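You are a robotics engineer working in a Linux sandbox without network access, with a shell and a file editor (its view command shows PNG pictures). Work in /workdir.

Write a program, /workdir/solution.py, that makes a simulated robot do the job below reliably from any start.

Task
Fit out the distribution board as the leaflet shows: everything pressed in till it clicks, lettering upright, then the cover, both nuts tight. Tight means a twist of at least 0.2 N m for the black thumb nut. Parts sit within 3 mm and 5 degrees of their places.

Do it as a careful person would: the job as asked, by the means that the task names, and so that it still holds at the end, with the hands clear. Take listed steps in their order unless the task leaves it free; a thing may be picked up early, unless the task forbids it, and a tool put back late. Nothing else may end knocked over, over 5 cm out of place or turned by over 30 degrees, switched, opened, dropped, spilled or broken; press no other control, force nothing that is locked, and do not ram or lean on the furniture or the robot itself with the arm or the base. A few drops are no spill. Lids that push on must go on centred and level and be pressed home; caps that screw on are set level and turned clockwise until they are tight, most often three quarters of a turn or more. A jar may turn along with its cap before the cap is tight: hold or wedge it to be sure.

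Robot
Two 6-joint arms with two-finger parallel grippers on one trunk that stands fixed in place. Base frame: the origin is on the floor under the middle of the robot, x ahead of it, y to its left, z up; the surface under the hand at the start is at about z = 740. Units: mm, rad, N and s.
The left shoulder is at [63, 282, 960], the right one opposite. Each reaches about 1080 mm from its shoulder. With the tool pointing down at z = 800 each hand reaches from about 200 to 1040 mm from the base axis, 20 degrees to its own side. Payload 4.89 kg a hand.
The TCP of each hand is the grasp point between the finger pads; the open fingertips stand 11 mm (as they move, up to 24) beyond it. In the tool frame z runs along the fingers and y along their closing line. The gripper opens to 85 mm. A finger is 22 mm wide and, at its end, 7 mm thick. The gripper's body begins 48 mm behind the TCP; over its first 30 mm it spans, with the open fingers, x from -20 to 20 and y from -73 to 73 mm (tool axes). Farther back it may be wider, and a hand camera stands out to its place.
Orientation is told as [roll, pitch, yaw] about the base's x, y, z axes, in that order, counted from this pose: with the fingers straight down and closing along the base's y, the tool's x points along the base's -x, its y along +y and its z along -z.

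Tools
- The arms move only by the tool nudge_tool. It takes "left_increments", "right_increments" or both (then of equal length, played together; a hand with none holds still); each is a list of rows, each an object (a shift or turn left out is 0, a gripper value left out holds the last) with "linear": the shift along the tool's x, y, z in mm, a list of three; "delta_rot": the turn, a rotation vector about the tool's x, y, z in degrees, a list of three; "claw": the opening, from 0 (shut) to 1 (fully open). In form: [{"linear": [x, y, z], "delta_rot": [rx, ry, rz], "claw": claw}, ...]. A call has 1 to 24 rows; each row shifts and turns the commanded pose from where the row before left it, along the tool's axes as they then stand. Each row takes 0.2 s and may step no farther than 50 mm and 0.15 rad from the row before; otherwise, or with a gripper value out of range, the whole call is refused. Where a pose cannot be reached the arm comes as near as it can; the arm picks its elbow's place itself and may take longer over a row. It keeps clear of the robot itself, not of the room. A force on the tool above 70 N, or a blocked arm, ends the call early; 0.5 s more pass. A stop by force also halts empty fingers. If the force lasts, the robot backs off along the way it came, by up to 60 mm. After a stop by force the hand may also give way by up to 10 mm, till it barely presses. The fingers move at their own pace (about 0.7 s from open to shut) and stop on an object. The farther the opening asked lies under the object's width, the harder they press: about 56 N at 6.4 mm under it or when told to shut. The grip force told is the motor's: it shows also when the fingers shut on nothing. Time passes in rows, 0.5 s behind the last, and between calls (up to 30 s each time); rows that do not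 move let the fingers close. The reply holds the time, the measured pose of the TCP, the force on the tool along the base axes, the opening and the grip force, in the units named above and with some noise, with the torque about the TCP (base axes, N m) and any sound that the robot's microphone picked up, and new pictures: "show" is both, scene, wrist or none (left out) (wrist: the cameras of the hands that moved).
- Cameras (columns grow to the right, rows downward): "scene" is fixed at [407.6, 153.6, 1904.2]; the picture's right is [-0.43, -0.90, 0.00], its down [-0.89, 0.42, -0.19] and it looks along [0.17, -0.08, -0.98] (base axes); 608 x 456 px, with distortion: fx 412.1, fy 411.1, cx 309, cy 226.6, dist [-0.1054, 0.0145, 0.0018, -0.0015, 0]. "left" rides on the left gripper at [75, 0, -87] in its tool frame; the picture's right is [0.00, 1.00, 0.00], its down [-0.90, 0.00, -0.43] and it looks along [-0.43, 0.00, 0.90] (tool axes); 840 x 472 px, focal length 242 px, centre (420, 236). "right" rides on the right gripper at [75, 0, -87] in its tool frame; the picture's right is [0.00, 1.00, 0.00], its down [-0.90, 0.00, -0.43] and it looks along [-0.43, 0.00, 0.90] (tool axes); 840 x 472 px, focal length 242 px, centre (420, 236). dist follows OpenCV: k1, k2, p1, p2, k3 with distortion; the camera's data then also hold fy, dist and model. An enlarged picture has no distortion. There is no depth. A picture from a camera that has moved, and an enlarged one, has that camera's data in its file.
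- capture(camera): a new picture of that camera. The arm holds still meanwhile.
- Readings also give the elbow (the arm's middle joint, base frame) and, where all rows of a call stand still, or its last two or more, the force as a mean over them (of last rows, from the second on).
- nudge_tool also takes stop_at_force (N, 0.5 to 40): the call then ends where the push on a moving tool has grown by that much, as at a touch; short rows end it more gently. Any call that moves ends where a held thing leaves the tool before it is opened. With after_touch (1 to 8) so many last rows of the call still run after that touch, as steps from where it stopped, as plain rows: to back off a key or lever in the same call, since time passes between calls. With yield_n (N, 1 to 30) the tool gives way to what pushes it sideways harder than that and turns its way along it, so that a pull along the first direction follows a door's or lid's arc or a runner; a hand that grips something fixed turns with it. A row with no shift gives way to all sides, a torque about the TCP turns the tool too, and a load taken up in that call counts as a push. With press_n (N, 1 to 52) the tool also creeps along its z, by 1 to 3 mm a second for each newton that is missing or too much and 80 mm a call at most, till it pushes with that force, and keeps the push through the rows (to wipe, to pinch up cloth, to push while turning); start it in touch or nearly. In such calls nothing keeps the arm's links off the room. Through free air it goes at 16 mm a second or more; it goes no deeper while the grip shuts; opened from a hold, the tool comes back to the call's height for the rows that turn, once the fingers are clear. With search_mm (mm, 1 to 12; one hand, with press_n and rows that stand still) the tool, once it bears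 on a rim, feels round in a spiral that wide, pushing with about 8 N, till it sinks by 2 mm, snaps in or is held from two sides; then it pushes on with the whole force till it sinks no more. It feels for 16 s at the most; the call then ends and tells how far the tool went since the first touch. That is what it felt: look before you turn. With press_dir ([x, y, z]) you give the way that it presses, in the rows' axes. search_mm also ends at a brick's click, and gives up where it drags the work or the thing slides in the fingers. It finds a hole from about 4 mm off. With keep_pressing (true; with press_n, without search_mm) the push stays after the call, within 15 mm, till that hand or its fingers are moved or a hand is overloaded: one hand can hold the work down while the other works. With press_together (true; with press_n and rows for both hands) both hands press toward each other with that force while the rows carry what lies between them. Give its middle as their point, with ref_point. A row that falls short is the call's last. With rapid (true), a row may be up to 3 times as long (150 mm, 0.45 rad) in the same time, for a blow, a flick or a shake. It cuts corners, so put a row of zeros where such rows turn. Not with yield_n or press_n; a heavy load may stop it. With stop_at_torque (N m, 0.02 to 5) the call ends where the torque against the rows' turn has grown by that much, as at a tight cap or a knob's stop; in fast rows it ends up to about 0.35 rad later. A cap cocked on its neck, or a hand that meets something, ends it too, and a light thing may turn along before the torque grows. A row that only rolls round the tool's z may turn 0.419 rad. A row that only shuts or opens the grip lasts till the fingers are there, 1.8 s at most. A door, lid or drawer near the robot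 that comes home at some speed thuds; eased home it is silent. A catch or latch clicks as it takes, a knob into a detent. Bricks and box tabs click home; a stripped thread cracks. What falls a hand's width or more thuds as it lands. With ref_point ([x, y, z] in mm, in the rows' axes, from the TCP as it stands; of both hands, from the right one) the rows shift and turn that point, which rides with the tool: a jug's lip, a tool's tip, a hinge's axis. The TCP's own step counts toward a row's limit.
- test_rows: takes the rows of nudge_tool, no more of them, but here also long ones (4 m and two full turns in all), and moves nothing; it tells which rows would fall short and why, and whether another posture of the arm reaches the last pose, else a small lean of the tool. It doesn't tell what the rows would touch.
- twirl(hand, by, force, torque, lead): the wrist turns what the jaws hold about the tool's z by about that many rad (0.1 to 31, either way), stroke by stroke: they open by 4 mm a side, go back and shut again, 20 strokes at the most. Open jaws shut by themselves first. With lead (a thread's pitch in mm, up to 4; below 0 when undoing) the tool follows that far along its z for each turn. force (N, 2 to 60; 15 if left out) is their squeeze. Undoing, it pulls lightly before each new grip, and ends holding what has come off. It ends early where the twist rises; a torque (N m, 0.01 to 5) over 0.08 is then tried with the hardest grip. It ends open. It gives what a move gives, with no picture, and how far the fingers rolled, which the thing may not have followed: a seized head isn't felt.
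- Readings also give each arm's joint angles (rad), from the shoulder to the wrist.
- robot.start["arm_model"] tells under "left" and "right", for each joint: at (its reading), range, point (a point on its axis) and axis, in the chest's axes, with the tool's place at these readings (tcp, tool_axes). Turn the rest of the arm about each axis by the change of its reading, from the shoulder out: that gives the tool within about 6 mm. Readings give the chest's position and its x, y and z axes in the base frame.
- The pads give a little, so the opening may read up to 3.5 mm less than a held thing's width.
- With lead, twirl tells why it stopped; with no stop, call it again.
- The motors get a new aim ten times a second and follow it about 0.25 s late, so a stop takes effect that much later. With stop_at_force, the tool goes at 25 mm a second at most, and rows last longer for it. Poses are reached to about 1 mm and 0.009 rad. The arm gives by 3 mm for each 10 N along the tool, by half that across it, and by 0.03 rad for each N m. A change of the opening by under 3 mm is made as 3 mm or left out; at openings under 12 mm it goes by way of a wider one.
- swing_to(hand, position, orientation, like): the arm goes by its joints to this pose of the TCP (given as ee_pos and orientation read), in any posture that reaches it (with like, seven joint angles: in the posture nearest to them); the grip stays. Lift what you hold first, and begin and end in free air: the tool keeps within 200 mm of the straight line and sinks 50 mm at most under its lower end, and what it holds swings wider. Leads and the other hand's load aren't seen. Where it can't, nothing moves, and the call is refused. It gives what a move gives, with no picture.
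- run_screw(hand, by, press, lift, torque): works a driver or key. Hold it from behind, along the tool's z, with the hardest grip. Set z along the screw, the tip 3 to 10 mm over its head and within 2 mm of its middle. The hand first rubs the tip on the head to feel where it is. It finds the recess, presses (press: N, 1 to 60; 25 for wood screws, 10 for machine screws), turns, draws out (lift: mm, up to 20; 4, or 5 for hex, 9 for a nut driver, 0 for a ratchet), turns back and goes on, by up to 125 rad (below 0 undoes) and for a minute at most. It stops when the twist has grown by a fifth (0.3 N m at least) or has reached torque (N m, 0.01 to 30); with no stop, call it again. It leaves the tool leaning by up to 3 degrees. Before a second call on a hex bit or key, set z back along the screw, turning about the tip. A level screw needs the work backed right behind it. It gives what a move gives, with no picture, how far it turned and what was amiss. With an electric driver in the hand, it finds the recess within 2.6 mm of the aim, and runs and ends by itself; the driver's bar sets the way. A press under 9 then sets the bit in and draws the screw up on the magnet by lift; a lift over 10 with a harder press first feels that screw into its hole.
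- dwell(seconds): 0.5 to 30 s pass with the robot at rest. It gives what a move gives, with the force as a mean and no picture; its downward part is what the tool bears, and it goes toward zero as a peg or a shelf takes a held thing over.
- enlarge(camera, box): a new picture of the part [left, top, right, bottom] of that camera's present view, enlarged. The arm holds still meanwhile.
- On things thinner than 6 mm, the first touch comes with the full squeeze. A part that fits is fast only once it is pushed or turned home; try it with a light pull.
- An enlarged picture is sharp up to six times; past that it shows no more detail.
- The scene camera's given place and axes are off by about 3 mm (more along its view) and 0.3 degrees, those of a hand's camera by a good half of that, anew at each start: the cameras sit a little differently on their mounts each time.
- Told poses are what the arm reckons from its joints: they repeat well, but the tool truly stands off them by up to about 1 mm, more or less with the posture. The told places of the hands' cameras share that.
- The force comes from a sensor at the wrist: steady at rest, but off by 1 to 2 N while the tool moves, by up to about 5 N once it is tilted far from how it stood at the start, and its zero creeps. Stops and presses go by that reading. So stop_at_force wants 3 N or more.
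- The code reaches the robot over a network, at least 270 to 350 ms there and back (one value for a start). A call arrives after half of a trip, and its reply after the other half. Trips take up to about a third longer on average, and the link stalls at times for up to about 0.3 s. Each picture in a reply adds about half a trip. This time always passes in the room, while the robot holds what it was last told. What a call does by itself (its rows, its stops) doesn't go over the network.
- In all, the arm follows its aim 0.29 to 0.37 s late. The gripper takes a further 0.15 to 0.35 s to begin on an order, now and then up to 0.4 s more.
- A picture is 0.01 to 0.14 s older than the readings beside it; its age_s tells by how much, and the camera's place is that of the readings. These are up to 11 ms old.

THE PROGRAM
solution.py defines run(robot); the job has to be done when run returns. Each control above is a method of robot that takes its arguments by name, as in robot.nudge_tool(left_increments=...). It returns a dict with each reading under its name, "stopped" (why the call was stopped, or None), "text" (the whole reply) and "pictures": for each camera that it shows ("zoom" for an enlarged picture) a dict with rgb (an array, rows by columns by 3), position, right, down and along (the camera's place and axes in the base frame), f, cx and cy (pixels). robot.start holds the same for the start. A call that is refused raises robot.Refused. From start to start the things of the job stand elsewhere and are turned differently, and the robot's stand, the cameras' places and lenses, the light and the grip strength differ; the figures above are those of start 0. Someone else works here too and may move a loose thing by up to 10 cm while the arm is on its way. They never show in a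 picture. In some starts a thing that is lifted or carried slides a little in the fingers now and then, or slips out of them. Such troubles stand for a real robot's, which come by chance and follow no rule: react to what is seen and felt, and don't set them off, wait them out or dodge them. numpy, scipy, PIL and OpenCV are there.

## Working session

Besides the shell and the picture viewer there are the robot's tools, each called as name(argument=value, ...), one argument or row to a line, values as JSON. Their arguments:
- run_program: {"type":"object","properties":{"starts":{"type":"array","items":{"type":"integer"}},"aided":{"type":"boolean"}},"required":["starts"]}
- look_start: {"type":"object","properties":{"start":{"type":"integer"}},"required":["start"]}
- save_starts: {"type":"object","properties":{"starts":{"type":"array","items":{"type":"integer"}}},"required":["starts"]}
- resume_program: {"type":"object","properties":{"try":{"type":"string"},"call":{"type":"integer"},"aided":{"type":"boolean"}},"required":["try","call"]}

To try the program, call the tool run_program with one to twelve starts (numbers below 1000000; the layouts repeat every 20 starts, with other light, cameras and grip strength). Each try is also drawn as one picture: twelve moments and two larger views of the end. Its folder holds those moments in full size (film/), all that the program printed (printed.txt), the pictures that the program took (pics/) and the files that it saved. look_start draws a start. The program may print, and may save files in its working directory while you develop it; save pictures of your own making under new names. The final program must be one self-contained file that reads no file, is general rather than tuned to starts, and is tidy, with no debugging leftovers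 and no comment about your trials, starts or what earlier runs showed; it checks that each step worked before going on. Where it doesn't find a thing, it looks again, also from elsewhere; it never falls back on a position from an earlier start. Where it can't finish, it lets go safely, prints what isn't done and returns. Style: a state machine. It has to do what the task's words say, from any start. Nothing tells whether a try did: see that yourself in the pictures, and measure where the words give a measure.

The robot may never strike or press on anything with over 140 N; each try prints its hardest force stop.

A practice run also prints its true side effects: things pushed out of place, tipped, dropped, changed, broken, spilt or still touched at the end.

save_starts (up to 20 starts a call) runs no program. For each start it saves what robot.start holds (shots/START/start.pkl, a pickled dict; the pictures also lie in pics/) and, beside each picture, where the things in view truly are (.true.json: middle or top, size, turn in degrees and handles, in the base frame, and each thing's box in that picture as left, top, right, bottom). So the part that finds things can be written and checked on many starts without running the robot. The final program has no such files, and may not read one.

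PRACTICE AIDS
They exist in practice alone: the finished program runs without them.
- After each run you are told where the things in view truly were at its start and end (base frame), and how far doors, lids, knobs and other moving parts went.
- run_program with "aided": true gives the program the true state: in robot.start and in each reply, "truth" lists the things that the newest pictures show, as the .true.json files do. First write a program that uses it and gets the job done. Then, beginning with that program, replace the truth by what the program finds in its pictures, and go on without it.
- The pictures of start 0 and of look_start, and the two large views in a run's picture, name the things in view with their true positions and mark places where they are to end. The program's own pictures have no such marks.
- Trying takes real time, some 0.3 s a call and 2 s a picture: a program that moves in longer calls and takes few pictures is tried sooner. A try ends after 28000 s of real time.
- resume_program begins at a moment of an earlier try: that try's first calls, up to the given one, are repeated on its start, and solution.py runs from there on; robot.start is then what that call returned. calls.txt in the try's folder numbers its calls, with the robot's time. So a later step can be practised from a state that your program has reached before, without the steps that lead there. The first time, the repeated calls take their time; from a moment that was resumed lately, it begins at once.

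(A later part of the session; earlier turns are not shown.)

```bash
cd /workdir && ls && wc -l src/*.py dev/hooks.py && cat dev/build.sh && cat src/10_geometry.py src/20_shapes.py src/25_parts.py
```

```text
__pycache__
data
dev
pics
runs
shots
solution.py
src
start0
  107 src/10_geometry.py
  146 src/20_shapes.py
  176 src/25_parts.py
  177 src/30_view.py
  274 src/35_find.py
  240 src/40_arm.py
   63 src/45_room.py
  266 src/50_plan.py
   41 src/55_leaflet.py
  450 src/60_job.py
   60 dev/hooks.py
 2000 total
#!/bin/bash
# usage: build.sh upto [extra files]
cd /workdir; up=$1; shift
: > solution.py
for f in src/[0-9]*.py; do n=$(basename $f | cut -c1-2); [ $n -le $up ] && cat $f >> solution.py; done
for f in "$@"; do cat $f >> solution.py; done
python3 -m py_compile solution.py && wc -l solution.py
import itertools
from dataclasses import dataclass, field, replace
from functools import cached_property, lru_cache

import cv2
import numpy as np
from scipy.spatial import ConvexHull
from scipy.spatial.transform import Rotation

# ------------------------------------------------------------------ geometry

X, Y, Z = np.eye(3)


def unit(v):
    v = np.asarray(v, float)
    return v / np.maximum(np.linalg.norm(v, axis=-1, keepdims=True), 1e-12)


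def turn(axis, degrees):
    return cv2.Rodrigues(unit(axis) * np.radians(degrees))[0]


def rotvec(R):
    return Rotation.from_matrix(R).as_rotvec()


def pose(position=(0, 0, 0), R=np.eye(3)):
    T = np.eye(4)
    T[:3, :3], T[:3, 3] = R, position
    return T


def inverse(T):
    return pose(-T[:3, :3].T @ T[:3, 3], T[:3, :3].T)


def carry(T, points):
    return np.asarray(points, float) @ T[:3, :3].T + T[:3, 3]


def shifted(T, shift):
    return pose(T[:3, 3] + shift, T[:3, :3])


def nudged(T, step, pivot):
    """T shifted by step[:3] and turned by the rotation vector step[3:] about pivot."""
    R = cv2.Rodrigues(step[3:])[0]
    return pose(pivot + step[:3] + R @ (T[:3, 3] - pivot), R @ T[:3, :3])


def apart(A, B):
    """Distance (mm) and angle (degrees) between two poses."""
    return np.linalg.norm(A[:3, 3] - B[:3, 3]), np.degrees(np.linalg.norm(rotvec(A[:3, :3].T @ B[:3, :3])))


def angle(a, b):
    return np.degrees(np.arccos(np.clip(unit(a) @ unit(b), -1, 1)))


def aligning(a, b):
    """The shortest rotation that takes direction a to direction b."""
    axis = np.cross(a, b)
    if np.linalg.norm(axis) < 1e-9:
        axis = np.cross(a, X if abs(unit(a)[0]) < 0.9 else Y)
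    return turn(axis, angle(a, b))


def heading(R):
    return np.degrees(np.arctan2(R[1, 0], R[0, 0]))


class Blocks:
    """Boxes that stand for a body when room is checked: their poses and half sizes."""

    def __init__(self, poses=(), halves=()):
        self.poses, self.halves = np.reshape(poses, (-1, 4, 4)), np.reshape(halves, (-1, 3))

    def __add__(self, other):
        return Blocks(np.vstack([self.poses, other.poses]), np.vstack([self.halves, other.halves]))

    def at(self, T):
        """The boxes carried to one pose, or to each of several."""
        T = np.reshape(T, (-1, 1, 4, 4))
        return Blocks(T @ self.poses, np.tile(self.halves, (len(T), 1)))

    def gaps(self, other, most=30.0):
        """For each box: its gap to the nearest of the other's, below zero where they overlap."""
        gaps = np.full(len(self.poses), most)
        spread = [(np.abs(b.poses[:, :3, :3]) * b.halves[:, None]).sum(2) for b in (self, other)]
        near = np.ones((len(self.poses), len(other.poses)), bool)
        for k in range(3):
            between = np.abs(self.poses[:, k, 3:] - other.poses[:, k, 3]) - spread[1][:, k]
            near &= between < spread[0][:, k:k + 1] + most
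        i, j = np.nonzero(near)
        A, B = self.poses[i, :3, :3].swapaxes(1, 2), other.poses[j, :3, :3].swapaxes(1, 2)
        axes = np.hstack([A, B, unit(np.cross(A[:, :, None], B[:, None]) + 1e-9 * Z).reshape(-1, 9, 3)])
        sides = np.hstack([A * self.halves[i, :, None], B * other.halves[j, :, None]])
        offset = self.poses[i, :3, 3:] - other.poses[j, :3, 3:]
        np.minimum.at(gaps, i, (np.abs(axes @ offset)[..., 0] - np.abs(axes @ sides.swapaxes(1, 2)).sum(2)).max(1))
        return gaps


def block(points, R=np.eye(3)):
    """The box with the axes R round these points."""
    local = np.array(points, float) @ R
    return Blocks(pose(R @ (local.min(0) + local.max(0)) / 2, R), np.ptp(local, axis=0) / 2)

# -------------------------------------------------------------------- shapes

MAT, WHITE, GREY, BLACK, SLATE, BLUE, GREEN, RED, YELLOW, ORANGE, METAL = range(11)
NOTHING = -1


class Solid:
    """A convex body of one colour. A print is a thin one that lies on another's face."""

    def __init__(self, points, colour, is_print=False):
        self.points, self.colour, self.is_print = np.array(points, float), colour, is_print
        planes = ConvexHull(self.points).equations
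        _, first = np.unique(planes.round(4) + 0.0, axis=0, return_index=True)
        self.planes = planes[first]
        on = np.abs(self.points @ self.planes[:, :3].T + self.planes[:, 3]) < 1e-3
        self.faces = [np.nonzero(column)[0] for column in on.T]
        shared = on.astype(int) @ on.T
        self.edges = [(a, b) for a, b in zip(*np.nonzero(np.triu(shared, 1) >= 2))
                      if not is_print or max(a, b) < len(points) // 2]

    def block(self):
        ways = [np.eye(3)] + [aligning(Z, plane[:3]) for plane in self.planes]
        return min((block(self.points, R) for R in ways), key=lambda b: round(b.halves.prod()))


def span(v):
    return (-v, v) if np.isscalar(v) else v


def corners(x, y, z):
    return list(itertools.product(span(x), span(y), span(z)))


def box(x, y, z, colour, bevel=0.0):
    """x, y and z are ranges, or half sizes about zero."""
    points = np.array(corners(x, y, z), float)
    if bevel:
        inward = np.sign(points.mean(0) - points) * bevel
        points = np.vstack([points + inward * (1 - axis) for axis in np.eye(3)])
    return Solid(points, colour)


def ring(x, y, z, radius, sides=16):
    a = np.arange(sides) * 2 * np.pi / sides
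    return [(x + radius * c, y + radius * s, z) for c, s in zip(np.cos(a), np.sin(a))]


def drum(x, y, z, radius, colour, sides=16):
    return Solid(ring(x, y, z[0], radius, sides) + ring(x, y, z[1], radius, sides), colour)


def printed(outline, normal, colour):
    outline = np.array(outline, float)
    return Solid(np.vstack([outline + 0.1 * normal, outline - 0.1 * normal]), colour, True)


def patch(x, y, z, colour):
    return printed(corners(x, y, [z]), Z, colour)


def spot(x, y, z, radius, colour):
    return printed(ring(x, y, z, radius), Z, colour)


def end_patch(x, y, z, colour):
    return printed(corners(x, [y], z), Y * np.sign(y), colour)


class Shape:
    """Solids in one frame, with points along their edges and over their faces."""

    def __init__(self, solids):
        self.solids = solids
        self.planes = np.vstack([s.planes for s in solids])
        self.starts = np.cumsum([0] + [len(s.planes) for s in solids[:-1]])
        self.colours = np.array([s.colour for s in solids] + [NOTHING])
        self.points = np.vstack([s.points for s in solids])
        self.low, self.high = self.points.min(0), self.points.max(0)
        self.centre = (self.low + self.high) / 2
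        self.radius = np.linalg.norm(self.points - self.centre, axis=1).max()

    @cached_property
    def blocks(self):
        return sum((s.block() for s in self.solids if not s.is_print), Blocks())

    def depth_inside(self, points):
        """For each point and solid: how far the point lies inside it."""
        return -np.maximum.reduceat(points @ self.planes[:, :3].T + self.planes[:, 3], self.starts, axis=1)

    @cached_property
    def edges(self):
        """Points on the edges, and the edges' directions there."""
        step = np.clip(self.radius / 22, 1.0, 6.0)
        points, dirs = [], []
        for s in self.solids:
            for a, b in s.edges:
                line = s.points[b] - s.points[a]
                n = max(1, round(np.linalg.norm(line) / step))
                points.append(s.points[a] + np.outer((np.arange(n) + 0.5) / n, line))
                dirs.append(np.tile(unit(line), (n, 1)))
        points, dirs = np.vstack(points), np.vstack(dirs)
        keep = self.depth_inside(points).max(1) < 0.15
        return points[keep], dirs[keep]

    @cached_property
    def faces(self):
        """Points on the faces, with the normal, colour and area of each."""
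        step = self.radius / 6
        rows = []
        for s in self.solids:
            for plane, face in zip(s.planes, s.faces):
                n, rim = plane[:3], s.points[face]
                axes = aligning(Z, n)[:, :2]
                flat = (rim - rim.mean(0)) @ axes
                low, size = flat.min(0), np.ptp(flat, axis=0)
                if size.min() < 2.2:
                    continue
                counts = np.maximum(1, np.round(size / step)).astype(int)
                for cell in np.ndindex(*counts):
                    p = rim.mean(0) + axes @ (low + (np.array(cell) + 0.5) / counts * size)
                    if (s.planes[:, :3] @ p + s.planes[:, 3]).max() < 1e-3:
                        rows.append([*p, *n, s.colour, np.prod(size / counts)])
        rows = np.array(rows)
        rows = rows[self.depth_inside(rows[:, :3] + 0.03 * rows[:, 3:6]).max(1) < 0]
        return rows[:, :3], rows[:, 3:6], rows[:, 6].astype(int), rows[:, 7]

    def cast(self, T, eye, rays):
        """Where rays from eye first meet the shape at pose T: distance, colour and normal."""
        eye, rays = carry(inverse(T), eye), rays @ T[:3, :3]
        reach = np.full(len(rays), np.inf)
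        solid, normal = np.full(len(rays), -1), np.zeros((len(rays), 3))
        near = np.linalg.norm(np.cross(rays, self.centre - eye), axis=1) < self.radius
        if near.any():
            slope = (rays[near] @ self.planes[:, :3].T).astype(np.float32)
            slope[np.abs(slope) < 1e-9] = 1e-9
            t = -(self.planes[:, :3] @ eye + self.planes[:, 3]).astype(np.float32) / slope
            entering = np.where(slope < 0, t, -np.inf)
            enter = np.maximum.reduceat(entering, self.starts, axis=1)
            leave = np.minimum.reduceat(np.where(slope > 0, t, np.inf), self.starts, axis=1)
            enter[(enter > leave) | (enter < 0)] = np.inf
            reach[near] = enter.min(1)
            solid[near] = np.where(np.isfinite(reach[near]), enter.argmin(1), -1)
            normal[near] = self.planes[(entering == reach[near, None]).argmax(1), :3]
        return reach, self.colours[solid], normal @ T[:3, :3].T



# --------------------------------------------------------------------- parts
# A part's frame, as it sits in the board: x along the rail, y to the back, z up from its underside.

def module_body(half, top):
    """A rail module's white body: two feet, the rail's groove between them, and a yellow tab in front."""
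    solids = [box(half, 41, (5, top), WHITE), end_patch(5.1, -41, (1, 4.65), YELLOW)]
    foot = np.array(corners(half - 1.5, (19.2, 41), [0]) + corners(half, (17.7, 41), (1.5, 5)))
    for s in (-1, 1):
        solids.append(Solid(foot * (1, s, 1), WHITE))
        solids += [end_patch((x - 4.6, x + 4.6), s * 41, (16, 28), BLACK) for x in ((0,) if half < 10 else (-9, 9))]
    return solids


def switch_shape(half, colour, toggle, screws, slots):
    return Shape(module_body(half, 44)
                 + [box(half, 22.45, (43, 66), colour, 0.9), box(half - 3, (-16, -8), (65, 73), toggle, 0.9),
                    patch(half - 1.5, (7.55, 18.7), 66, WHITE)]
                 + [spot(x, y, 44, 4.25, GREY) for x, y in screws]
                 + [patch((x - 3.6, x + 3.6), (-34, -30), 44, BLACK) for x in slots])


def base_shape():
    prong = np.array(corners(8.8, (22.6, 41), (22, 42.7)) + corners(8.8, (23.9, 41), [44]))
    return Shape(module_body(8.8, 22) + [Solid(prong * (1, s, 1), WHITE) for s in (-1, 1)])


def cartridge_shape():
    return Shape([box(8.6, 22.45, (0, 44), ORANGE), patch(7.1, (7.35, 16.35), 44, WHITE),
                  patch(4, (-12, -4), 44, GREEN)])


def bar_shape(colour):
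    return Shape([Solid(corners(34, 6.9, [0]) + corners(35, 7.9, (1, 17.7)), colour),
                  box(32.4, 4.8, (17.7, 25), METAL)])


def busbar_shape():
    return Shape([box(43.1, 8.05, (8.85, 20), BLACK), box(18.1, (-26, -8), (0, 20), BLACK),
                  patch(40.1, 1.55, 20, METAL)]
                 + [box((x - 2.6, x + 2.6), 1, (0, 8.85), METAL) for x in range(-36, 37, 18)])


def walls(x, y, z, thickness, centre=(0, 0)):
    low, high = np.array(centre) - (x, y), np.array(centre) + (x, y)
    return [box(*ranges, z, WHITE) for ranges in (
        ((low[0], high[0]), (low[1], low[1] + thickness)), ((low[0], high[0]), (high[1] - thickness, high[1])),
        ((low[0], low[0] + thickness), (low[1], high[1])), ((high[0] - thickness, high[0]), (low[1], high[1])))]


STUDS = ((-97, -66), (97, -66))


def cover_shape():
    lid = [box(x, y, (44.5, 47), WHITE) for x, y in (
        (115, (23.25, 93)), (115, (-93, -23.25)), ((-115, -81.6), 93), ((81.6, 115), 93))]
    return Shape(walls(115, 93, (0, 47), 2.5) + lid + [spot(x, y, 47, 4, BLACK) for x, y in STUDS]
                 + [box(29.7, (36.2, 49.8), (45, 65), GREY, 1.5), patch(39.9, (63, 80.8), 47, YELLOW)])


def nut_shape():
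    return Shape([drum(0, 0, (3, 16), 12.2, BLACK, 24), drum(0, 0, (0, 3), 9.5, BLACK),
                  spot(0, 0, 16, 4.73, METAL), spot(0, 0, 16.05, 3.37, BLACK)])


def board_shape():
    solids = [box(133, 109, (0, 8), SLATE), box(115, 93, (8, 12), WHITE), patch(55, (-108, -97.8), 8, WHITE)]
    solids += walls(115, 93, (8, 28), 3.5) + walls(111.3, 89.7, (27, 31), 2.3)
    for s, colour, (x, y) in zip((-1, 1), (BLUE, GREEN), STUDS):
        solids += [box(sorted((s * 81.5, s * 89)), 20, (12, 36), BLACK),
                   box(81.5, sorted((s * 12.5, s * 17.5)), (18.5, 19.5), METAL),
                   patch((s * 45 - 9.9, s * 45 + 9.9), (45.2, 55), 12, colour),
                   drum(x, y, (12, 72.5), 8.1, WHITE), drum(x, y, (72.5, 85.5), 3, METAL)]
        solids += walls(38.55, 11.6, (12, 18), 2.25, (s * 45, 68))
    return Shape(solids)


SHEET = pose((0, -96, 5), turn(X, 60))


def leaflet_shape():
    stand = [(x, y, z) for x in (-204, 204) for y, z in ((-88, 0), (96, 0), (52, 243))]
    shape = Shape([Solid(carry(SHEET, corners(210, (0, 297), (-1, 0))), WHITE), Solid(stand, WHITE)])
    shape.blocks = (block(carry(SHEET, corners(210, (0, 297), (-25, 0))), SHEET[:3, :3])
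                    + block(corners(204, (-40, 96), (0, 100))) + block(corners(204, (10, 80), (100, 190))))
    return shape


def grip(closing, x, y, z):
    """The stretch of a part that may lie between the pads: a box whose y axis is the closing line."""
    return block(corners(x, y, z), aligning(Y, closing))


@dataclass(eq=False)
class Kind:
    """A kind of thing. It is fitted by one of its first `fitting_grips` grips.

    twins are turns about the shape's centre that leave its outline about the same, and mark is the point,
    normal and colour of a print that tells them apart. alike are turns that leave it just the same."""
    name: str
    shape: Shape
    grips: tuple = ()
    twins: tuple = ()
    mark: tuple = None
    alike: tuple = ()
    fitting_grips: int = 1
    tumbles: bool = True

    @cached_property
    def weight_centre(self):
        blocks = self.shape.blocks
        return np.average(blocks.poses[:, :3, 3], axis=0, weights=blocks.halves.prod(1))

    @cached_property
    def rests(self):
        """The poses in which it stands on a level top at z = 0: upright first, then the steadiest."""
        points, rests = self.shape.points, []
        for plane in Solid(points, NOTHING).planes if self.tumbles else ():
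            R = aligning(plane[:3], -Z)
            turned, centre = points @ R.T, R @ self.weight_centre
            low = turned[:, 2].min()
            rim = ConvexHull(turned[turned[:, 2] < low + 0.3, :2]).equations
            steadiness = -(rim[:, :2] @ centre[:2] + rim[:, 2]).max() / (centre[2] - low)
            if steadiness > 0.12 and plane[2] > -0.99:
                rests.append((steadiness, pose(-low * Z, R)))
        kept = [np.eye(4)]
        for _, rest in sorted(rests, key=lambda r: -r[0]):
            if all(angle(rest[2, :3], other[2, :3]) > 10 for other in kept):
                kept.append(rest)
        return kept

    def variants(self, T):
        centre = self.shape.centre
        return [T] + [T @ pose(centre - R @ centre, R) for R in self.twins]

    def rest_near(self, T):
        """The rest that is nearest to the way in which it lies at T."""
        return max(self.rests, key=lambda rest: rest[2, :3] @ T[2, :3])


HALF_TURN = (turn(Z, 180),)
SQUARE = tuple(turn(X, a) @ turn(Z, b) for a in (0, 90, 180, 270) for b in (0, 180))[1:]
ROUND = tuple(turn(Z, a) for a in range(30, 360, 30))
TERMINALS = [(-9, 32), (9, 32), (-9, -32), (9, -32)]
ENDS = ((-41, -22.6), (22.6, 41))


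def bar_kind(name, colour):
    grips = (grip(X, 35, 7.9, (1, 17.7)), grip(Y, 20, 7.9, (1, 17.7)), grip(Z, 30, 6, (0, 25)))
    return Kind(name, bar_shape(colour), grips, alike=HALF_TURN)


def switch_kind(name, half, *looks):
    grips = (grip(Y, half, 22.45, (44, 66)), grip(X, half, 22.45, (18, 62)), *(grip(Z, half, y, (0, 44)) for y in ENDS))
    return Kind(name, switch_shape(half, *looks), grips, HALF_TURN)


BOARD = Kind("board", board_shape(), twins=HALF_TURN, tumbles=False)
LEAFLET = Kind("leaflet", leaflet_shape(), tumbles=False)
CARTON = Kind("carton", Shape([box(55, 35, (0, 48), WHITE)]), tumbles=False)
NEUTRAL_BAR = bar_kind("neutral bar", BLUE)
EARTH_BAR = bar_kind("earth bar", GREEN)
MAIN_SWITCH = switch_kind("main switch", 17.8, BLACK, RED, TERMINALS, [])
TRIP = switch_kind("earth leakage trip", 17.8, GREY, BLACK, TERMINALS[:3], [9])
BREAKERS = {colour: switch_kind(f"{name} breaker", 8.8, colour, BLACK, [(0, 32)], [0])
            for name, colour in (("green", GREEN), ("red", RED), ("blue", BLUE), ("yellow", YELLOW))}
SURGE_BASE = Kind("surge base", base_shape(),
                  (grip(X, 8.8, 17, (7, 22)), *(grip(Y, 8.8, y, (22, 43)) for y in ENDS), grip(Z, 8.8, 17, (5, 22))),
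                  HALF_TURN, ((0, -41, 2.8), -Y, YELLOW))
CARTRIDGE = Kind("surge cartridge", cartridge_shape(), tuple(grip(way, 8.6, 22.45, (0, 44)) for way in (Y, X, Z)),
                 SQUARE, ((0, -8, 44), Z, GREEN))
BUSBAR = Kind("comb busbar", busbar_shape(), (grip(X, 18.1, (-26, -8), (0, 20)), grip(Y, 18.1, (-26, 8.05), (9, 20))))
COVER = Kind("cover", cover_shape(), (grip(Y, 12, (36.2, 49.8), (47, 63.5)),), HALF_TURN, tumbles=False)
NUT = Kind("thumb nut", nut_shape(), tuple(grip(Y, 7, 12.6, (3, 16)).at(pose(R=turn(Z, a))) for a in range(0, 180, 30)),
           alike=ROUND, fitting_grips=6)
```

```bash
cd /workdir && cat src/30_view.py src/35_find.py
```

```text
# ------------------------------------------------------------------ pictures

class View:
    """A picture with its camera. hidden lists (shape, pose) of things that may stand in the way."""

    def __init__(self, picture, camera, hidden=()):
        self.rgb = picture["rgb"]
        self.camera, self.eye = camera, camera[:3, 3]
        self.f, self.middle = picture["f"], np.array([picture["cx"], picture["cy"]]) - PIXEL_ORIGIN
        self.size = np.array(self.rgb.shape[1::-1])
        self.hidden = list(hidden)
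        self.blurs, self._odds = {}, None

    def project(self, points):
        local = (points - self.eye) @ self.camera[:3, :3]
        return self.middle + self.f * local[..., :2] / np.maximum(local[..., 2:], 1.0)

    def rays(self, pixels):
        local = np.column_stack([(pixels - self.middle) / self.f, np.ones(len(pixels))])
        return unit(local @ self.camera[:3, :3].T)

    def holds(self, pixels, margin=0):
        return ((pixels >= margin) & (pixels <= self.size - 1 - margin)).all(-1)

    def scale(self, point):
        """Pixels a millimetre at this point."""
        return self.f / max((point - self.eye) @ self.camera[:3, 2], 1.0)

    def blurred(self, sigma):
        if sigma not in self.blurs:
            self.blurs[sigma] = cv2.GaussianBlur(self.rgb.astype(np.float32), (0, 0), sigma)
        return self.blurs[sigma]

    def cast(self, things, pixels):
        rays = self.rays(pixels)
        reach, colour, normal = np.full(len(rays), np.inf), np.full(len(rays), NOTHING), np.zeros((len(rays), 3))
        for shape, T in things:
            r, c, n = shape.cast(T, self.eye, rays)
            first = r < reach
            reach[first], colour[first], normal[first] = r[first], c[first], n[first]
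        return reach, colour, normal


PIXEL_ORIGIN = 0.5


def sample(image, pixels):
    flat = pixels.reshape(len(pixels), -1, 2).astype(np.float32)
    return cv2.remap(image, flat, None, cv2.INTER_LINEAR, borderMode=cv2.BORDER_REPLICATE).reshape(
        pixels.shape[:-1] + image.shape[2:])


def camera_of(picture):
    axes = np.column_stack([picture["right"], picture["down"], picture["along"]])
    return pose(picture["position"], Rotation.from_matrix(axes).as_matrix())


@dataclass
class Outline:
    """The points of a shape's edges that one view should show."""
    view: View
    index: np.ndarray
    points: np.ndarray
    dirs: np.ndarray
    strong: np.ndarray
    sides: np.ndarray

    def place(self, T):
        """The points in the room, in the picture, and the edges' normals in the picture."""
        points = carry(T, self.points)
        pixels = self.view.project(points)
        along = unit(self.view.project(points + 0.1 * self.dirs @ T[:3, :3].T) - pixels)
        return points, pixels, along[:, ::-1] * (1, -1)


def outline(view, shape, T, others=()):
    index = np.nonzero(view.holds(view.project(carry(T, shape.edges[0])), 4))[0]
    found = Outline(view, index, shape.edges[0][index], shape.edges[1][index], None, None)
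    points, pixels, normals = found.place(T)
    reach = np.linalg.norm(points - view.eye, axis=1)
    pixel = 1 / view.scale(carry(T, shape.centre))
    aside = normals * max(0.4, 0.15 / pixel)
    (r0, c0, n0), (r1, c1, n1) = (view.cast([(shape, T)], pixels + s * aside) for s in (-1, 1))
    slack = 1.0 + 2 * pixel
    nearest = np.minimum(r0, r1)
    step = np.maximum(r0, r1) > nearest + slack + 1.0
    strong = c0 != c1
    keep = (np.abs(nearest - reach) < slack) & (strong | step | ((n0 * n1).sum(1) < 0.5))
    keep &= np.linalg.norm(np.cross(found.dirs @ T[:3, :3].T, unit(points - view.eye)), axis=1) > 0.25
    blockers = view.hidden + list(others)
    for side in (-1, 1):
        if blockers and keep.any():
            keep[keep] = view.cast(blockers, (pixels + side * 2.5 * normals)[keep])[0] > reach[keep] - 1.0
    return Outline(view, index[keep], found.points[keep], found.dirs[keep], strong[keep],
                   np.column_stack([c0, c1])[keep])


def find_edges(line, T, window):
    """Searches window mm to both sides of each point: the offsets (px) of the edges and their weights."""
    view = line.view
    points, pixels, normals = line.place(T)
    reach = max(window * view.scale(points.mean(0)), 2.0)
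    pace = max(0.5, reach / 10)
    steps = np.arange(-np.ceil(reach / pace) - 2, np.ceil(reach / pace) + 3) * pace
    sigma = 0.8 if pace < 1.2 else 1.5 if pace < 2.5 else 3.0
    grid = pixels[:, None] + steps[None, :, None] * normals[:, None]
    along = normals[:, None, ::-1] * (1, -1) * 2 * sigma
    profile = sum(sample(view.blurred(sigma), grid + k * along) for k in (-1, 0, 1)) / 3
    slope = np.linalg.norm(profile[:, 2:] - profile[:, :-2], axis=2) / (2 * pace) * max(sigma, pace)
    steps = steps[1:-1]
    peak = (slope[:, 1:-1] >= slope[:, :-2]) & (slope[:, 1:-1] > slope[:, 2:])
    merit = np.sqrt(slope[:, 1:-1]) * np.exp(-0.5 * (steps[1:-1] / reach) ** 2) * peak
    best, rows = merit.argmax(1) + 1, np.arange(len(pixels))
    a, b, c = slope[rows, best - 1], slope[rows, best], slope[rows, best + 1]
    offset = steps[best] + pace * np.clip(0.5 * (a - c) / np.minimum(a - 2 * b + c, -1e-6), -0.5, 0.5)
    weight = np.clip((b - 2.0) / 6.0, 0, 1) * peak.any(1) * np.where(line.strong, 1.0, 0.5)
    return offset, weight


def edge_slopes(view, points, normals, pivot):
    """How the edge points move across their edges (px) with a shift and a turn about pivot."""
    R = view.camera[:3, :3]
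    local = (points - view.eye) @ R
    depth = local[:, 2:]
    across = np.column_stack([normals, -(normals * local[:, :2] / depth).sum(1)]) * view.f / depth @ R.T
    return np.hstack([across, np.cross(points - pivot, across)])


def slack(shift, degrees, R=np.eye(3)):
    """How firmly a pose is known: spreads of the shifts and turns along the axes R, as an information matrix."""
    spread = np.concatenate([np.broadcast_to(shift, 3), np.radians(np.broadcast_to(degrees, 3))])
    axes = np.kron(np.eye(2), R)
    return axes @ np.diag(spread ** -2.0) @ axes.T


@dataclass
class Fit:
    T: np.ndarray
    quality: float
    count: int
    spread: np.ndarray = None


def fit(shape, T, views, prior, windows=(3.0, 1.5, 0.8), others=()):
    """Moves the pose T until the shape's edges lie on those in the views."""
    pivot, moved = carry(T, shape.centre), np.zeros(6)
    hessian, lines = prior, []
    for window in windows:
        lines = [line for line in (outline(v, shape, T, others) for v in views) if len(line.points) > 5]
        if not lines:
            return Fit(T, 0.0, 0)
        for _ in range(2):
            rows = []
            for line in lines:
                offset, weight = find_edges(line, T, window)
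                points, _, normals = line.place(T)
                noise = np.hypot(0.35, 0.25 * window * line.view.scale(pivot))
                rows.append(np.column_stack([edge_slopes(line.view, points, normals, pivot + moved[:3]) / noise,
                                             offset / noise, weight]))
            rows = np.vstack(rows)
            J, offset, weight = rows[:, :6], rows[:, 6], rows[:, 7]
            step = np.zeros(6)
            for width in (3.0, 2.0, 1.5, 1.0, 1.0):
                w = 0.25 * weight / (1 + ((offset - J @ step) / width) ** 2) ** 2
                hessian = J.T * w @ J + prior
                step = np.linalg.solve(hessian, J.T @ (w * offset) - prior @ moved)
            T = nudged(T, step, pivot + moved[:3])
            moved += step
    good = total = 0
    for line in lines:
        offset, weight = find_edges(line, T, 1.0)
        near = np.abs(offset) < np.hypot(0.8, 0.4 * line.view.scale(pivot))
        good += (np.where(line.strong, 1.0, 0.3) * near * (weight > 0.15)).sum()
        total += np.where(line.strong, 1.0, 0.3).sum()
    return Fit(T, good / total, int(total), np.sqrt(np.diag(np.linalg.inv(hessian))))



# ------------------------------------------------------------ finding things

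# For each colour, measured against the mat's: the two ends of its run in (log red/green, log blue/green),
# the spread about that run, its log brightness on top and at a side, and what a match is worth.
PALETTE = {
    MAT: ((-0.03, -0.01), (0.06, 0.02), 0.04, (-0.9, 0.4), (-0.9, 0.4), 0.0),
    WHITE: ((0.25, 0.07), (0.27, 0.20), 0.06, (0.25, 2.0), (-0.45, 0.9), 1.4),
    GREY: ((0.26, 0.08), (0.28, 0.18), 0.06, (-0.3, 0.55), (-0.8, 0.15), 1.8),
    BLACK: ((0.2, 0.06), (0.31, 0.14), 0.07, (-4.0, 0.5), (-4.0, -0.35), 1.8),
    SLATE: ((0.23, 0.10), (0.14, 0.32), 0.06, (-0.9, 0.3), (-2.0, -0.2), 1.8),
    BLUE: ((0.08, 0.52), (-0.5, 0.85), 0.13, (-1.0, 0.8), (-2.0, 0.4), 3.5),
    GREEN: ((-0.2, -0.28), (-1.2, -0.75), 0.09, (-1.0, 0.7), (-2.0, 0.3), 3.5),
    RED: ((0.8, 0.1), (2.0, -0.1), 0.15, (-1.2, 0.7), (-2.0, 0.3), 3.5),
    YELLOW: ((0.33, -0.4), (0.55, -3.0), 0.11, (-0.8, 0.9), (-1.6, 0.5), 3.5),
    ORANGE: ((0.58, -0.15), (1.15, -1.3), 0.11, (-0.6, 0.8), (-1.6, 0.4), 3.5),
    METAL: ((0.28, 0.1), (0.5, -0.8), 0.15, (-3.0, 2.0), (-3.0, 2.0), 1.2),
}
WORTH = np.array([PALETTE[colour][5] for colour in range(len(PALETTE))], np.float32)
TABLE = 740.0
FAR = 350.0
WORK_AREA = np.array([(250.0, -650.0), (1200.0, 650.0)])


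def mat_colour(rgb):
    """The mean log colour of the mat, which stands in for a white balance."""
    logs = np.log(rgb[::4, ::4].reshape(-1, 3) + 4.0)
    red, blue = logs[:, 0] - logs[:, 1], logs[:, 2] - logs[:, 1]
    for spread, middle in ((0.17, (-0.3, -0.17)), (0.06, None)):
        middle = middle or (np.median(red[like]), np.median(blue[like]))
        like = (np.abs(red - middle[0]) < spread) & (np.abs(blue - middle[1]) < spread)
        if like.sum() < 30:
            return np.log((102, 134, 111))
    return np.median(logs[like], axis=0)


def colour_matches(rgb, mat):
    """How well each pixel matches each colour: an array of colour, side or top, row, column."""
    logs = np.log(rgb.astype(np.float32) + 4) - mat.astype(np.float32)
    chroma, bright = logs[..., ::2] - logs[..., 1:2], logs.mean(-1)
    grain = 0.02 * np.exp(-2 * bright.clip(-1.2, 1))
    matches = []
    for first, last, spread, top, side, _ in PALETTE.values():
        first, run = np.float32(first), np.float32(last) - np.float32(first)
        along = np.clip((chroma - first) @ run / (run @ run), 0, 1)
        hue = np.exp(-0.5 * ((chroma - first - along[..., None] * run) ** 2).sum(-1) / (spread ** 2 + grain ** 2))
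        matches.append([hue * np.clip(0.5 + np.minimum(bright - low, high - bright) / 0.3, 0, 1)
                        for low, high in (side, top)])
    return np.array(matches, np.float32)


class Evidence:
    """What a view says about things that are not yet known, at half its resolution."""

    def __init__(self, view, known=()):
        self.view = view
        half = cv2.resize(view.rgb, None, fx=0.5, fy=0.5, interpolation=cv2.INTER_AREA)
        self.height, self.width = half.shape[:2]
        self.matches = colour_matches(half, mat_colour(view.rgb)).reshape(2 * len(PALETTE), -1)
        self.explained = self.matches[MAT].copy()
        self.depth = np.full((self.height, self.width), np.inf, np.float32)
        self.depth[[0, -1]] = self.depth[:, [0, -1]] = 0
        self.depth = self.depth.ravel()
        lens = np.array([[view.f, 0, view.middle[0] + 0.5], [0, view.f, view.middle[1] + 0.5], [0, 0, 2]]) / 2
        self.projection = lens @ inverse(view.camera)[:3]
        for shape, T in view.hidden + list(known):
            self.add(shape, T)

    def add(self, shape, T):
        """Takes note of a known thing: it explains the pixels it covers, and hides what lies behind."""
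        outer = self.view.project(carry(T, shape.points)) / 2
        low, high = np.maximum(outer.min(0), 0).astype(int), np.minimum(outer.max(0) + 2, (self.width, self.height))
        columns, rows = (a.ravel() for a in np.meshgrid(*map(np.arange, low, high.astype(int))))
        rays = self.view.rays(np.column_stack([columns, rows]) * 2 + 0.5)
        reach, colour, normal = shape.cast(T, self.view.eye, rays)
        depth, index = reach * (rays @ self.view.camera[:3, 2]), rows * self.width + columns
        front = depth < self.depth[index]
        self.depth[index[front]] = depth[front]
        self.explained[index[front]] = self.matches[2 * colour[front] + (normal[front, 2] > 0.7), index[front]]

    def lookup(self, poses, points):
        """For each pose and point: its pixel, its depth, and whether nothing known hides it."""
        points = np.vstack([points.T, np.ones(len(points))]).astype(np.float32)
        u, v, depth = (self.projection @ poses).astype(np.float32).swapaxes(0, 1) @ points
        depth = np.maximum(depth, 1)
        index = (np.clip(v / depth, 0, self.height - 1).astype(np.int32) * self.width
                 + np.clip(u / depth, 0, self.width - 1).astype(np.int32))
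        return index, depth, (depth < self.depth.take(index) + 2) & (depth > 20)

    def at(self, points):
        """The pixels of these points of the room, and whether nothing known hides them."""
        index, _, shown = self.lookup(np.eye(4)[None], points)
        return index[0], shown[0]

    def weigh(self, faces, poses):
        """For each pose of these face points: the sum of the odds for it, and the area in view."""
        points, normals, colours, areas = faces
        index, depth, shown = self.lookup(poses, points)
        eye = ((self.view.eye - poses[:, :3, 3])[:, None] @ poses[:, :3, :3])[:, 0]
        facing = ((eye @ normals.T - (points * normals).sum(1)) * areas).astype(np.float32)
        weight = np.maximum(facing, 0) * shown * FAR ** 2 / (depth * depth * depth)
        match = self.matches.take(index + (2 * colours + (normals @ poses[0, 2, :3] > 0.7)) * len(self.depth))
        explained = self.explained.take(index)
        odds = WORTH[colours] * match * (1 - explained) - (1 - match) * (0.7 + 1.5 * explained)
        return (odds * weight).sum(1), weight.sum(1)


def weigh(faces, poses, evidence):
    sums = [e.weigh(faces, np.reshape(poses, (-1, 4, 4))) for e in evidence]
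    return np.sum(sums, axis=0) if sums else np.zeros((2, len(np.reshape(poses, (-1, 4, 4)))))


def in_sight(evidence, shape, T):
    return [e for e in evidence if e.at(carry(T, shape.faces[0]))[1].mean() > 0.15]


def spun(T, pivot, places, yaws):
    """T turned about the upright through pivot by each yaw, with the pivot brought to each place."""
    turns = np.array([pose(R=turn(Z, yaw)) @ shifted(T, -pivot) for yaw in yaws])
    poses = np.repeat(turns[None], len(places), axis=0)
    poses[..., :3, 3] += places[:, None]
    return poses.reshape(-1, 4, 4)


def climb(shape, T, evidence, step):
    """Shifts and turns a pose on the table to where the colours match best."""
    moves = np.array(list(itertools.product((0, -1, 1), (0, -1, 1), (0,))))
    for _ in range(14):
        pivot, yaw = carry(T, shape.centre), np.degrees(1.3 * step / shape.radius)
        poses = spun(T, pivot, pivot + step * moves, (0, -yaw, yaw))
        odds = weigh(shape.faces, poses, evidence)[0]
        T = poses[odds.argmax()]
        step /= 2 if odds.argmax() == 0 else 1
        if step < 0.6:
            break
    return odds.max(), T


def grid(area, step, z):
    return np.array(np.meshgrid(*map(np.arange, *area, (step, step)), z)).reshape(3, -1).T


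def mat_outline(evidence):
    """The corners of the rectangle that the mat covers."""
    points = grid(WORK_AREA, 5, TABLE)
    mat = np.zeros(len(points))
    for e in evidence:
        index, shown = e.at(points)
        mat = np.maximum(mat, e.matches[MAT, index] * shown)
    mat = cv2.morphologyEx(np.uint8(mat > 0.5).reshape(len(np.unique(points[:, 1])), -1), cv2.MORPH_OPEN, np.ones((4, 4)))
    _, labels, stats, _ = cv2.connectedComponentsWithStats(mat)
    inside = points[np.isin(labels, 1 + np.nonzero(stats[1:, cv2.CC_STAT_AREA] > 400)[0]).ravel(), :2]
    return np.array([inside.min(0) + 20, inside.max(0) - 20]) if len(inside) else WORK_AREA


def likely_places(shape, rest, evidence, taken, area, floor):
    """A telling point on top of a thing that stands in this way, and the places where its colour shows."""
    points, normals, colours, areas = shape.faces
    rise = normals @ rest[2, :3]
    on_top = rise > min(0.7, 0.9 * rise.max())
    colour = np.bincount(colours[on_top], (WORTH[colours] * areas)[on_top]).argmax()
    tell = np.nonzero(on_top & (colours == colour))[0]
    heights = points[tell] @ rest[2, :3]
    anchor = tell[(np.linalg.norm(points[tell] - points[tell].mean(0), axis=1) + 2 * heights).argmin()]
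    pivot = carry(rest, points[anchor])
    places = grid(area, np.clip(shape.radius / 12, 2.5, 14), floor + pivot[2])
    best, empty = np.zeros(len(places)), np.zeros(len(places))
    for e in evidence:
        index, shown = e.at(places)
        best = np.maximum(best, e.matches[2 * colour + (rise[anchor] > 0.7), index] * (1 - e.explained[index]) * shown)
        empty = np.maximum(empty, e.matches[MAT, index] * shown)
    places = places[(best > 0.4) & (empty < 0.6)]
    plumb = block([(0, 0, 1 - pivot[2]), (0, 0, 0)])
    return pivot, places[plumb.at(spun(np.eye(4), 0 * Z, places, [0])).gaps(taken, 1) > 0]


def guesses(shape, rest, evidence, taken, area, floor):
    """The likeliest poses of a thing that stands in this way within the area, with their odds."""
    pivot, places = likely_places(shape, rest, evidence, taken, area, floor)
    if not len(places):
        return []
    points, normals, colours, areas = shape.faces
    chance = np.clip(normals @ rest[2, :3] + 0.5, 0, 1)
    ladder, core = np.cumsum(areas * chance), block(shape.centre + 0.7 * (shape.points - shape.centre))
    by_place = spun(rest, pivot, places, np.arange(0, 360, 12)).reshape(len(places), -1, 4, 4)
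    for count, yaws in ((24, 4), (150, 1)):
        few = np.searchsorted(ladder, (np.arange(count) + 0.5) / count * ladder[-1])
        faces, poses = (points[few], normals[few], colours[few], 1 / chance[few]), by_place.reshape(-1, 4, 4)
        odds = np.zeros(len(poses))
        for e in evidence:
            seen = e.at(poses[:, :3] @ [*shape.centre, 1])[1] | (shape.radius > 100)
            if seen.any():
                odds[seen] += e.weigh(faces, poses[seen])[0]
        good = np.nonzero(odds > 0)[0]
        good = good[np.argsort(-odds[good])[:4000]]
        odds[good[core.at(poses[good]).gaps(taken, 1) < 0]] = 0
        odds = odds.reshape(len(by_place), -1)
        rows = np.argsort(-odds.max(1))[:400, None]
        by_place, odds = by_place[rows, np.argsort(-odds[rows[:, 0]])[:, :yaws]], odds[rows[:, 0]].max(1)
    found, least, centres = [], max(0, 0.3 * odds.max()), by_place[:, 0, :3] @ [*shape.centre, 1]
    while len(found) < 4 and odds.max() > least:
        T = by_place[odds.argmax(), 0]
        odds[np.linalg.norm(centres - carry(T, shape.centre), axis=1) < max(0.6 * shape.radius, 22)] = 0
        found.append(climb(shape, T, in_sight(evidence, shape, T), np.clip(shape.radius / 24, 1.2, 7)))
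    return found


RESTING = slack((5, 5, 1), (0.4, 0.4, 5))


def best_variant(kind, T, evidence):
    """Of the poses with the same outline, the one whose colours match best."""
    variants = kind.variants(T)
    return variants[np.argmax([weigh(kind.shape.faces, V, evidence)[0, 0] for V in variants])]


def blocks_of(things):
    return sum((shape.blocks.at(T) for shape, T in things), Blocks())


def bounds_of(things):
    return sum((block(shape.points).at(T) for shape, T in things), Blocks())


def settle(kind, T, evidence, known):
    """Fits a rough pose to the edges in all views, and judges it in each view by itself."""
    views = [e.view for e in in_sight(evidence, kind.shape, T)]
    windows = (16, 8, 4, 2) if kind.shape.radius > 100 else (3.5, 2)
    T = best_variant(kind, fit(kind.shape, T, views, RESTING, windows, known).T, evidence)
    singles = [fit(kind.shape, T, [view], slack(1.2, 0.3), (2,), known) for view in views]
    count = sum(single.count for single in singles)
    return Fit(T, sum(single.quality * single.count for single in singles) / max(count, 1), count)


def search(kinds, evidence, known, area, floor=TABLE, ways=3, patience=3):
    """Looks for things of these kinds, the plainest first. Returns (kind, pose) for those that it finds."""
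    kinds, known, found = list(kinds), list(known), []
    refused = {kind: [] for kind in kinds}
    while kinds and patience:
        offers = []
        for kind in dict.fromkeys(kinds):
            taken = bounds_of([(shape, T) for shape, T in known if T[2, 3] > floor - 5] + refused[kind])
            rough = [g for rest in kind.rests[:ways] for g in guesses(kind.shape, rest, evidence, taken, area, floor)]
            rough.sort(key=lambda g: -g[0])
            offers += [(kind, settle(kind, T, evidence, known)) for odds, T in rough[:6] if odds > 0.3 * rough[0][0]]
        count, left = len(found), offers
        while left := [(kind, offer) for kind, offer in left if kind in kinds and offer.quality > 0.45]:
            odds, seen = np.array([weigh(kind.shape.faces, offer.T, evidence)[:, 0] for kind, offer in left]).T
            best = np.argmax(odds * [offer.quality for _, offer in left])
            kind, offer = left.pop(best)
            if odds[best] > 0.3 * seen[best] and kind.shape.blocks.at(offer.T).gaps(blocks_of(known)).min() > -3:
                kinds.remove(kind)
                found.append((kind, offer.T))
                known.append((kind.shape, offer.T))
                for e in evidence:
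                    e.add(kind.shape, offer.T)
        if len(found) == count:
            patience = patience - 1 if offers else 0
            for kind, offer in offers:
                refused[kind].append((kind.shape, offer.T))
    return found


def mark_shows(view, kind, T, known):
    """Whether the kind's mark shows where it should at the pose T; None if that spot can't be seen."""
    point, normal, colour = kind.mark
    point, normal = carry(T, point), T[:3, :3] @ normal
    pixels = view.project(point + np.vstack([0 * Z, 0.8 * np.eye(3), -0.8 * np.eye(3)]))
    if (unit(view.eye - point) @ normal < 0.3 or not view.holds(pixels, 3).all()
            or view.cast(view.hidden + known, pixels)[0].min() < np.linalg.norm(view.eye - point)):
        return None
    matches = colour_matches(sample(view.blurred(0.8), pixels), mat_colour(view.rgb))
    return bool(np.median(matches[colour].max(0)) > 0.25)
```

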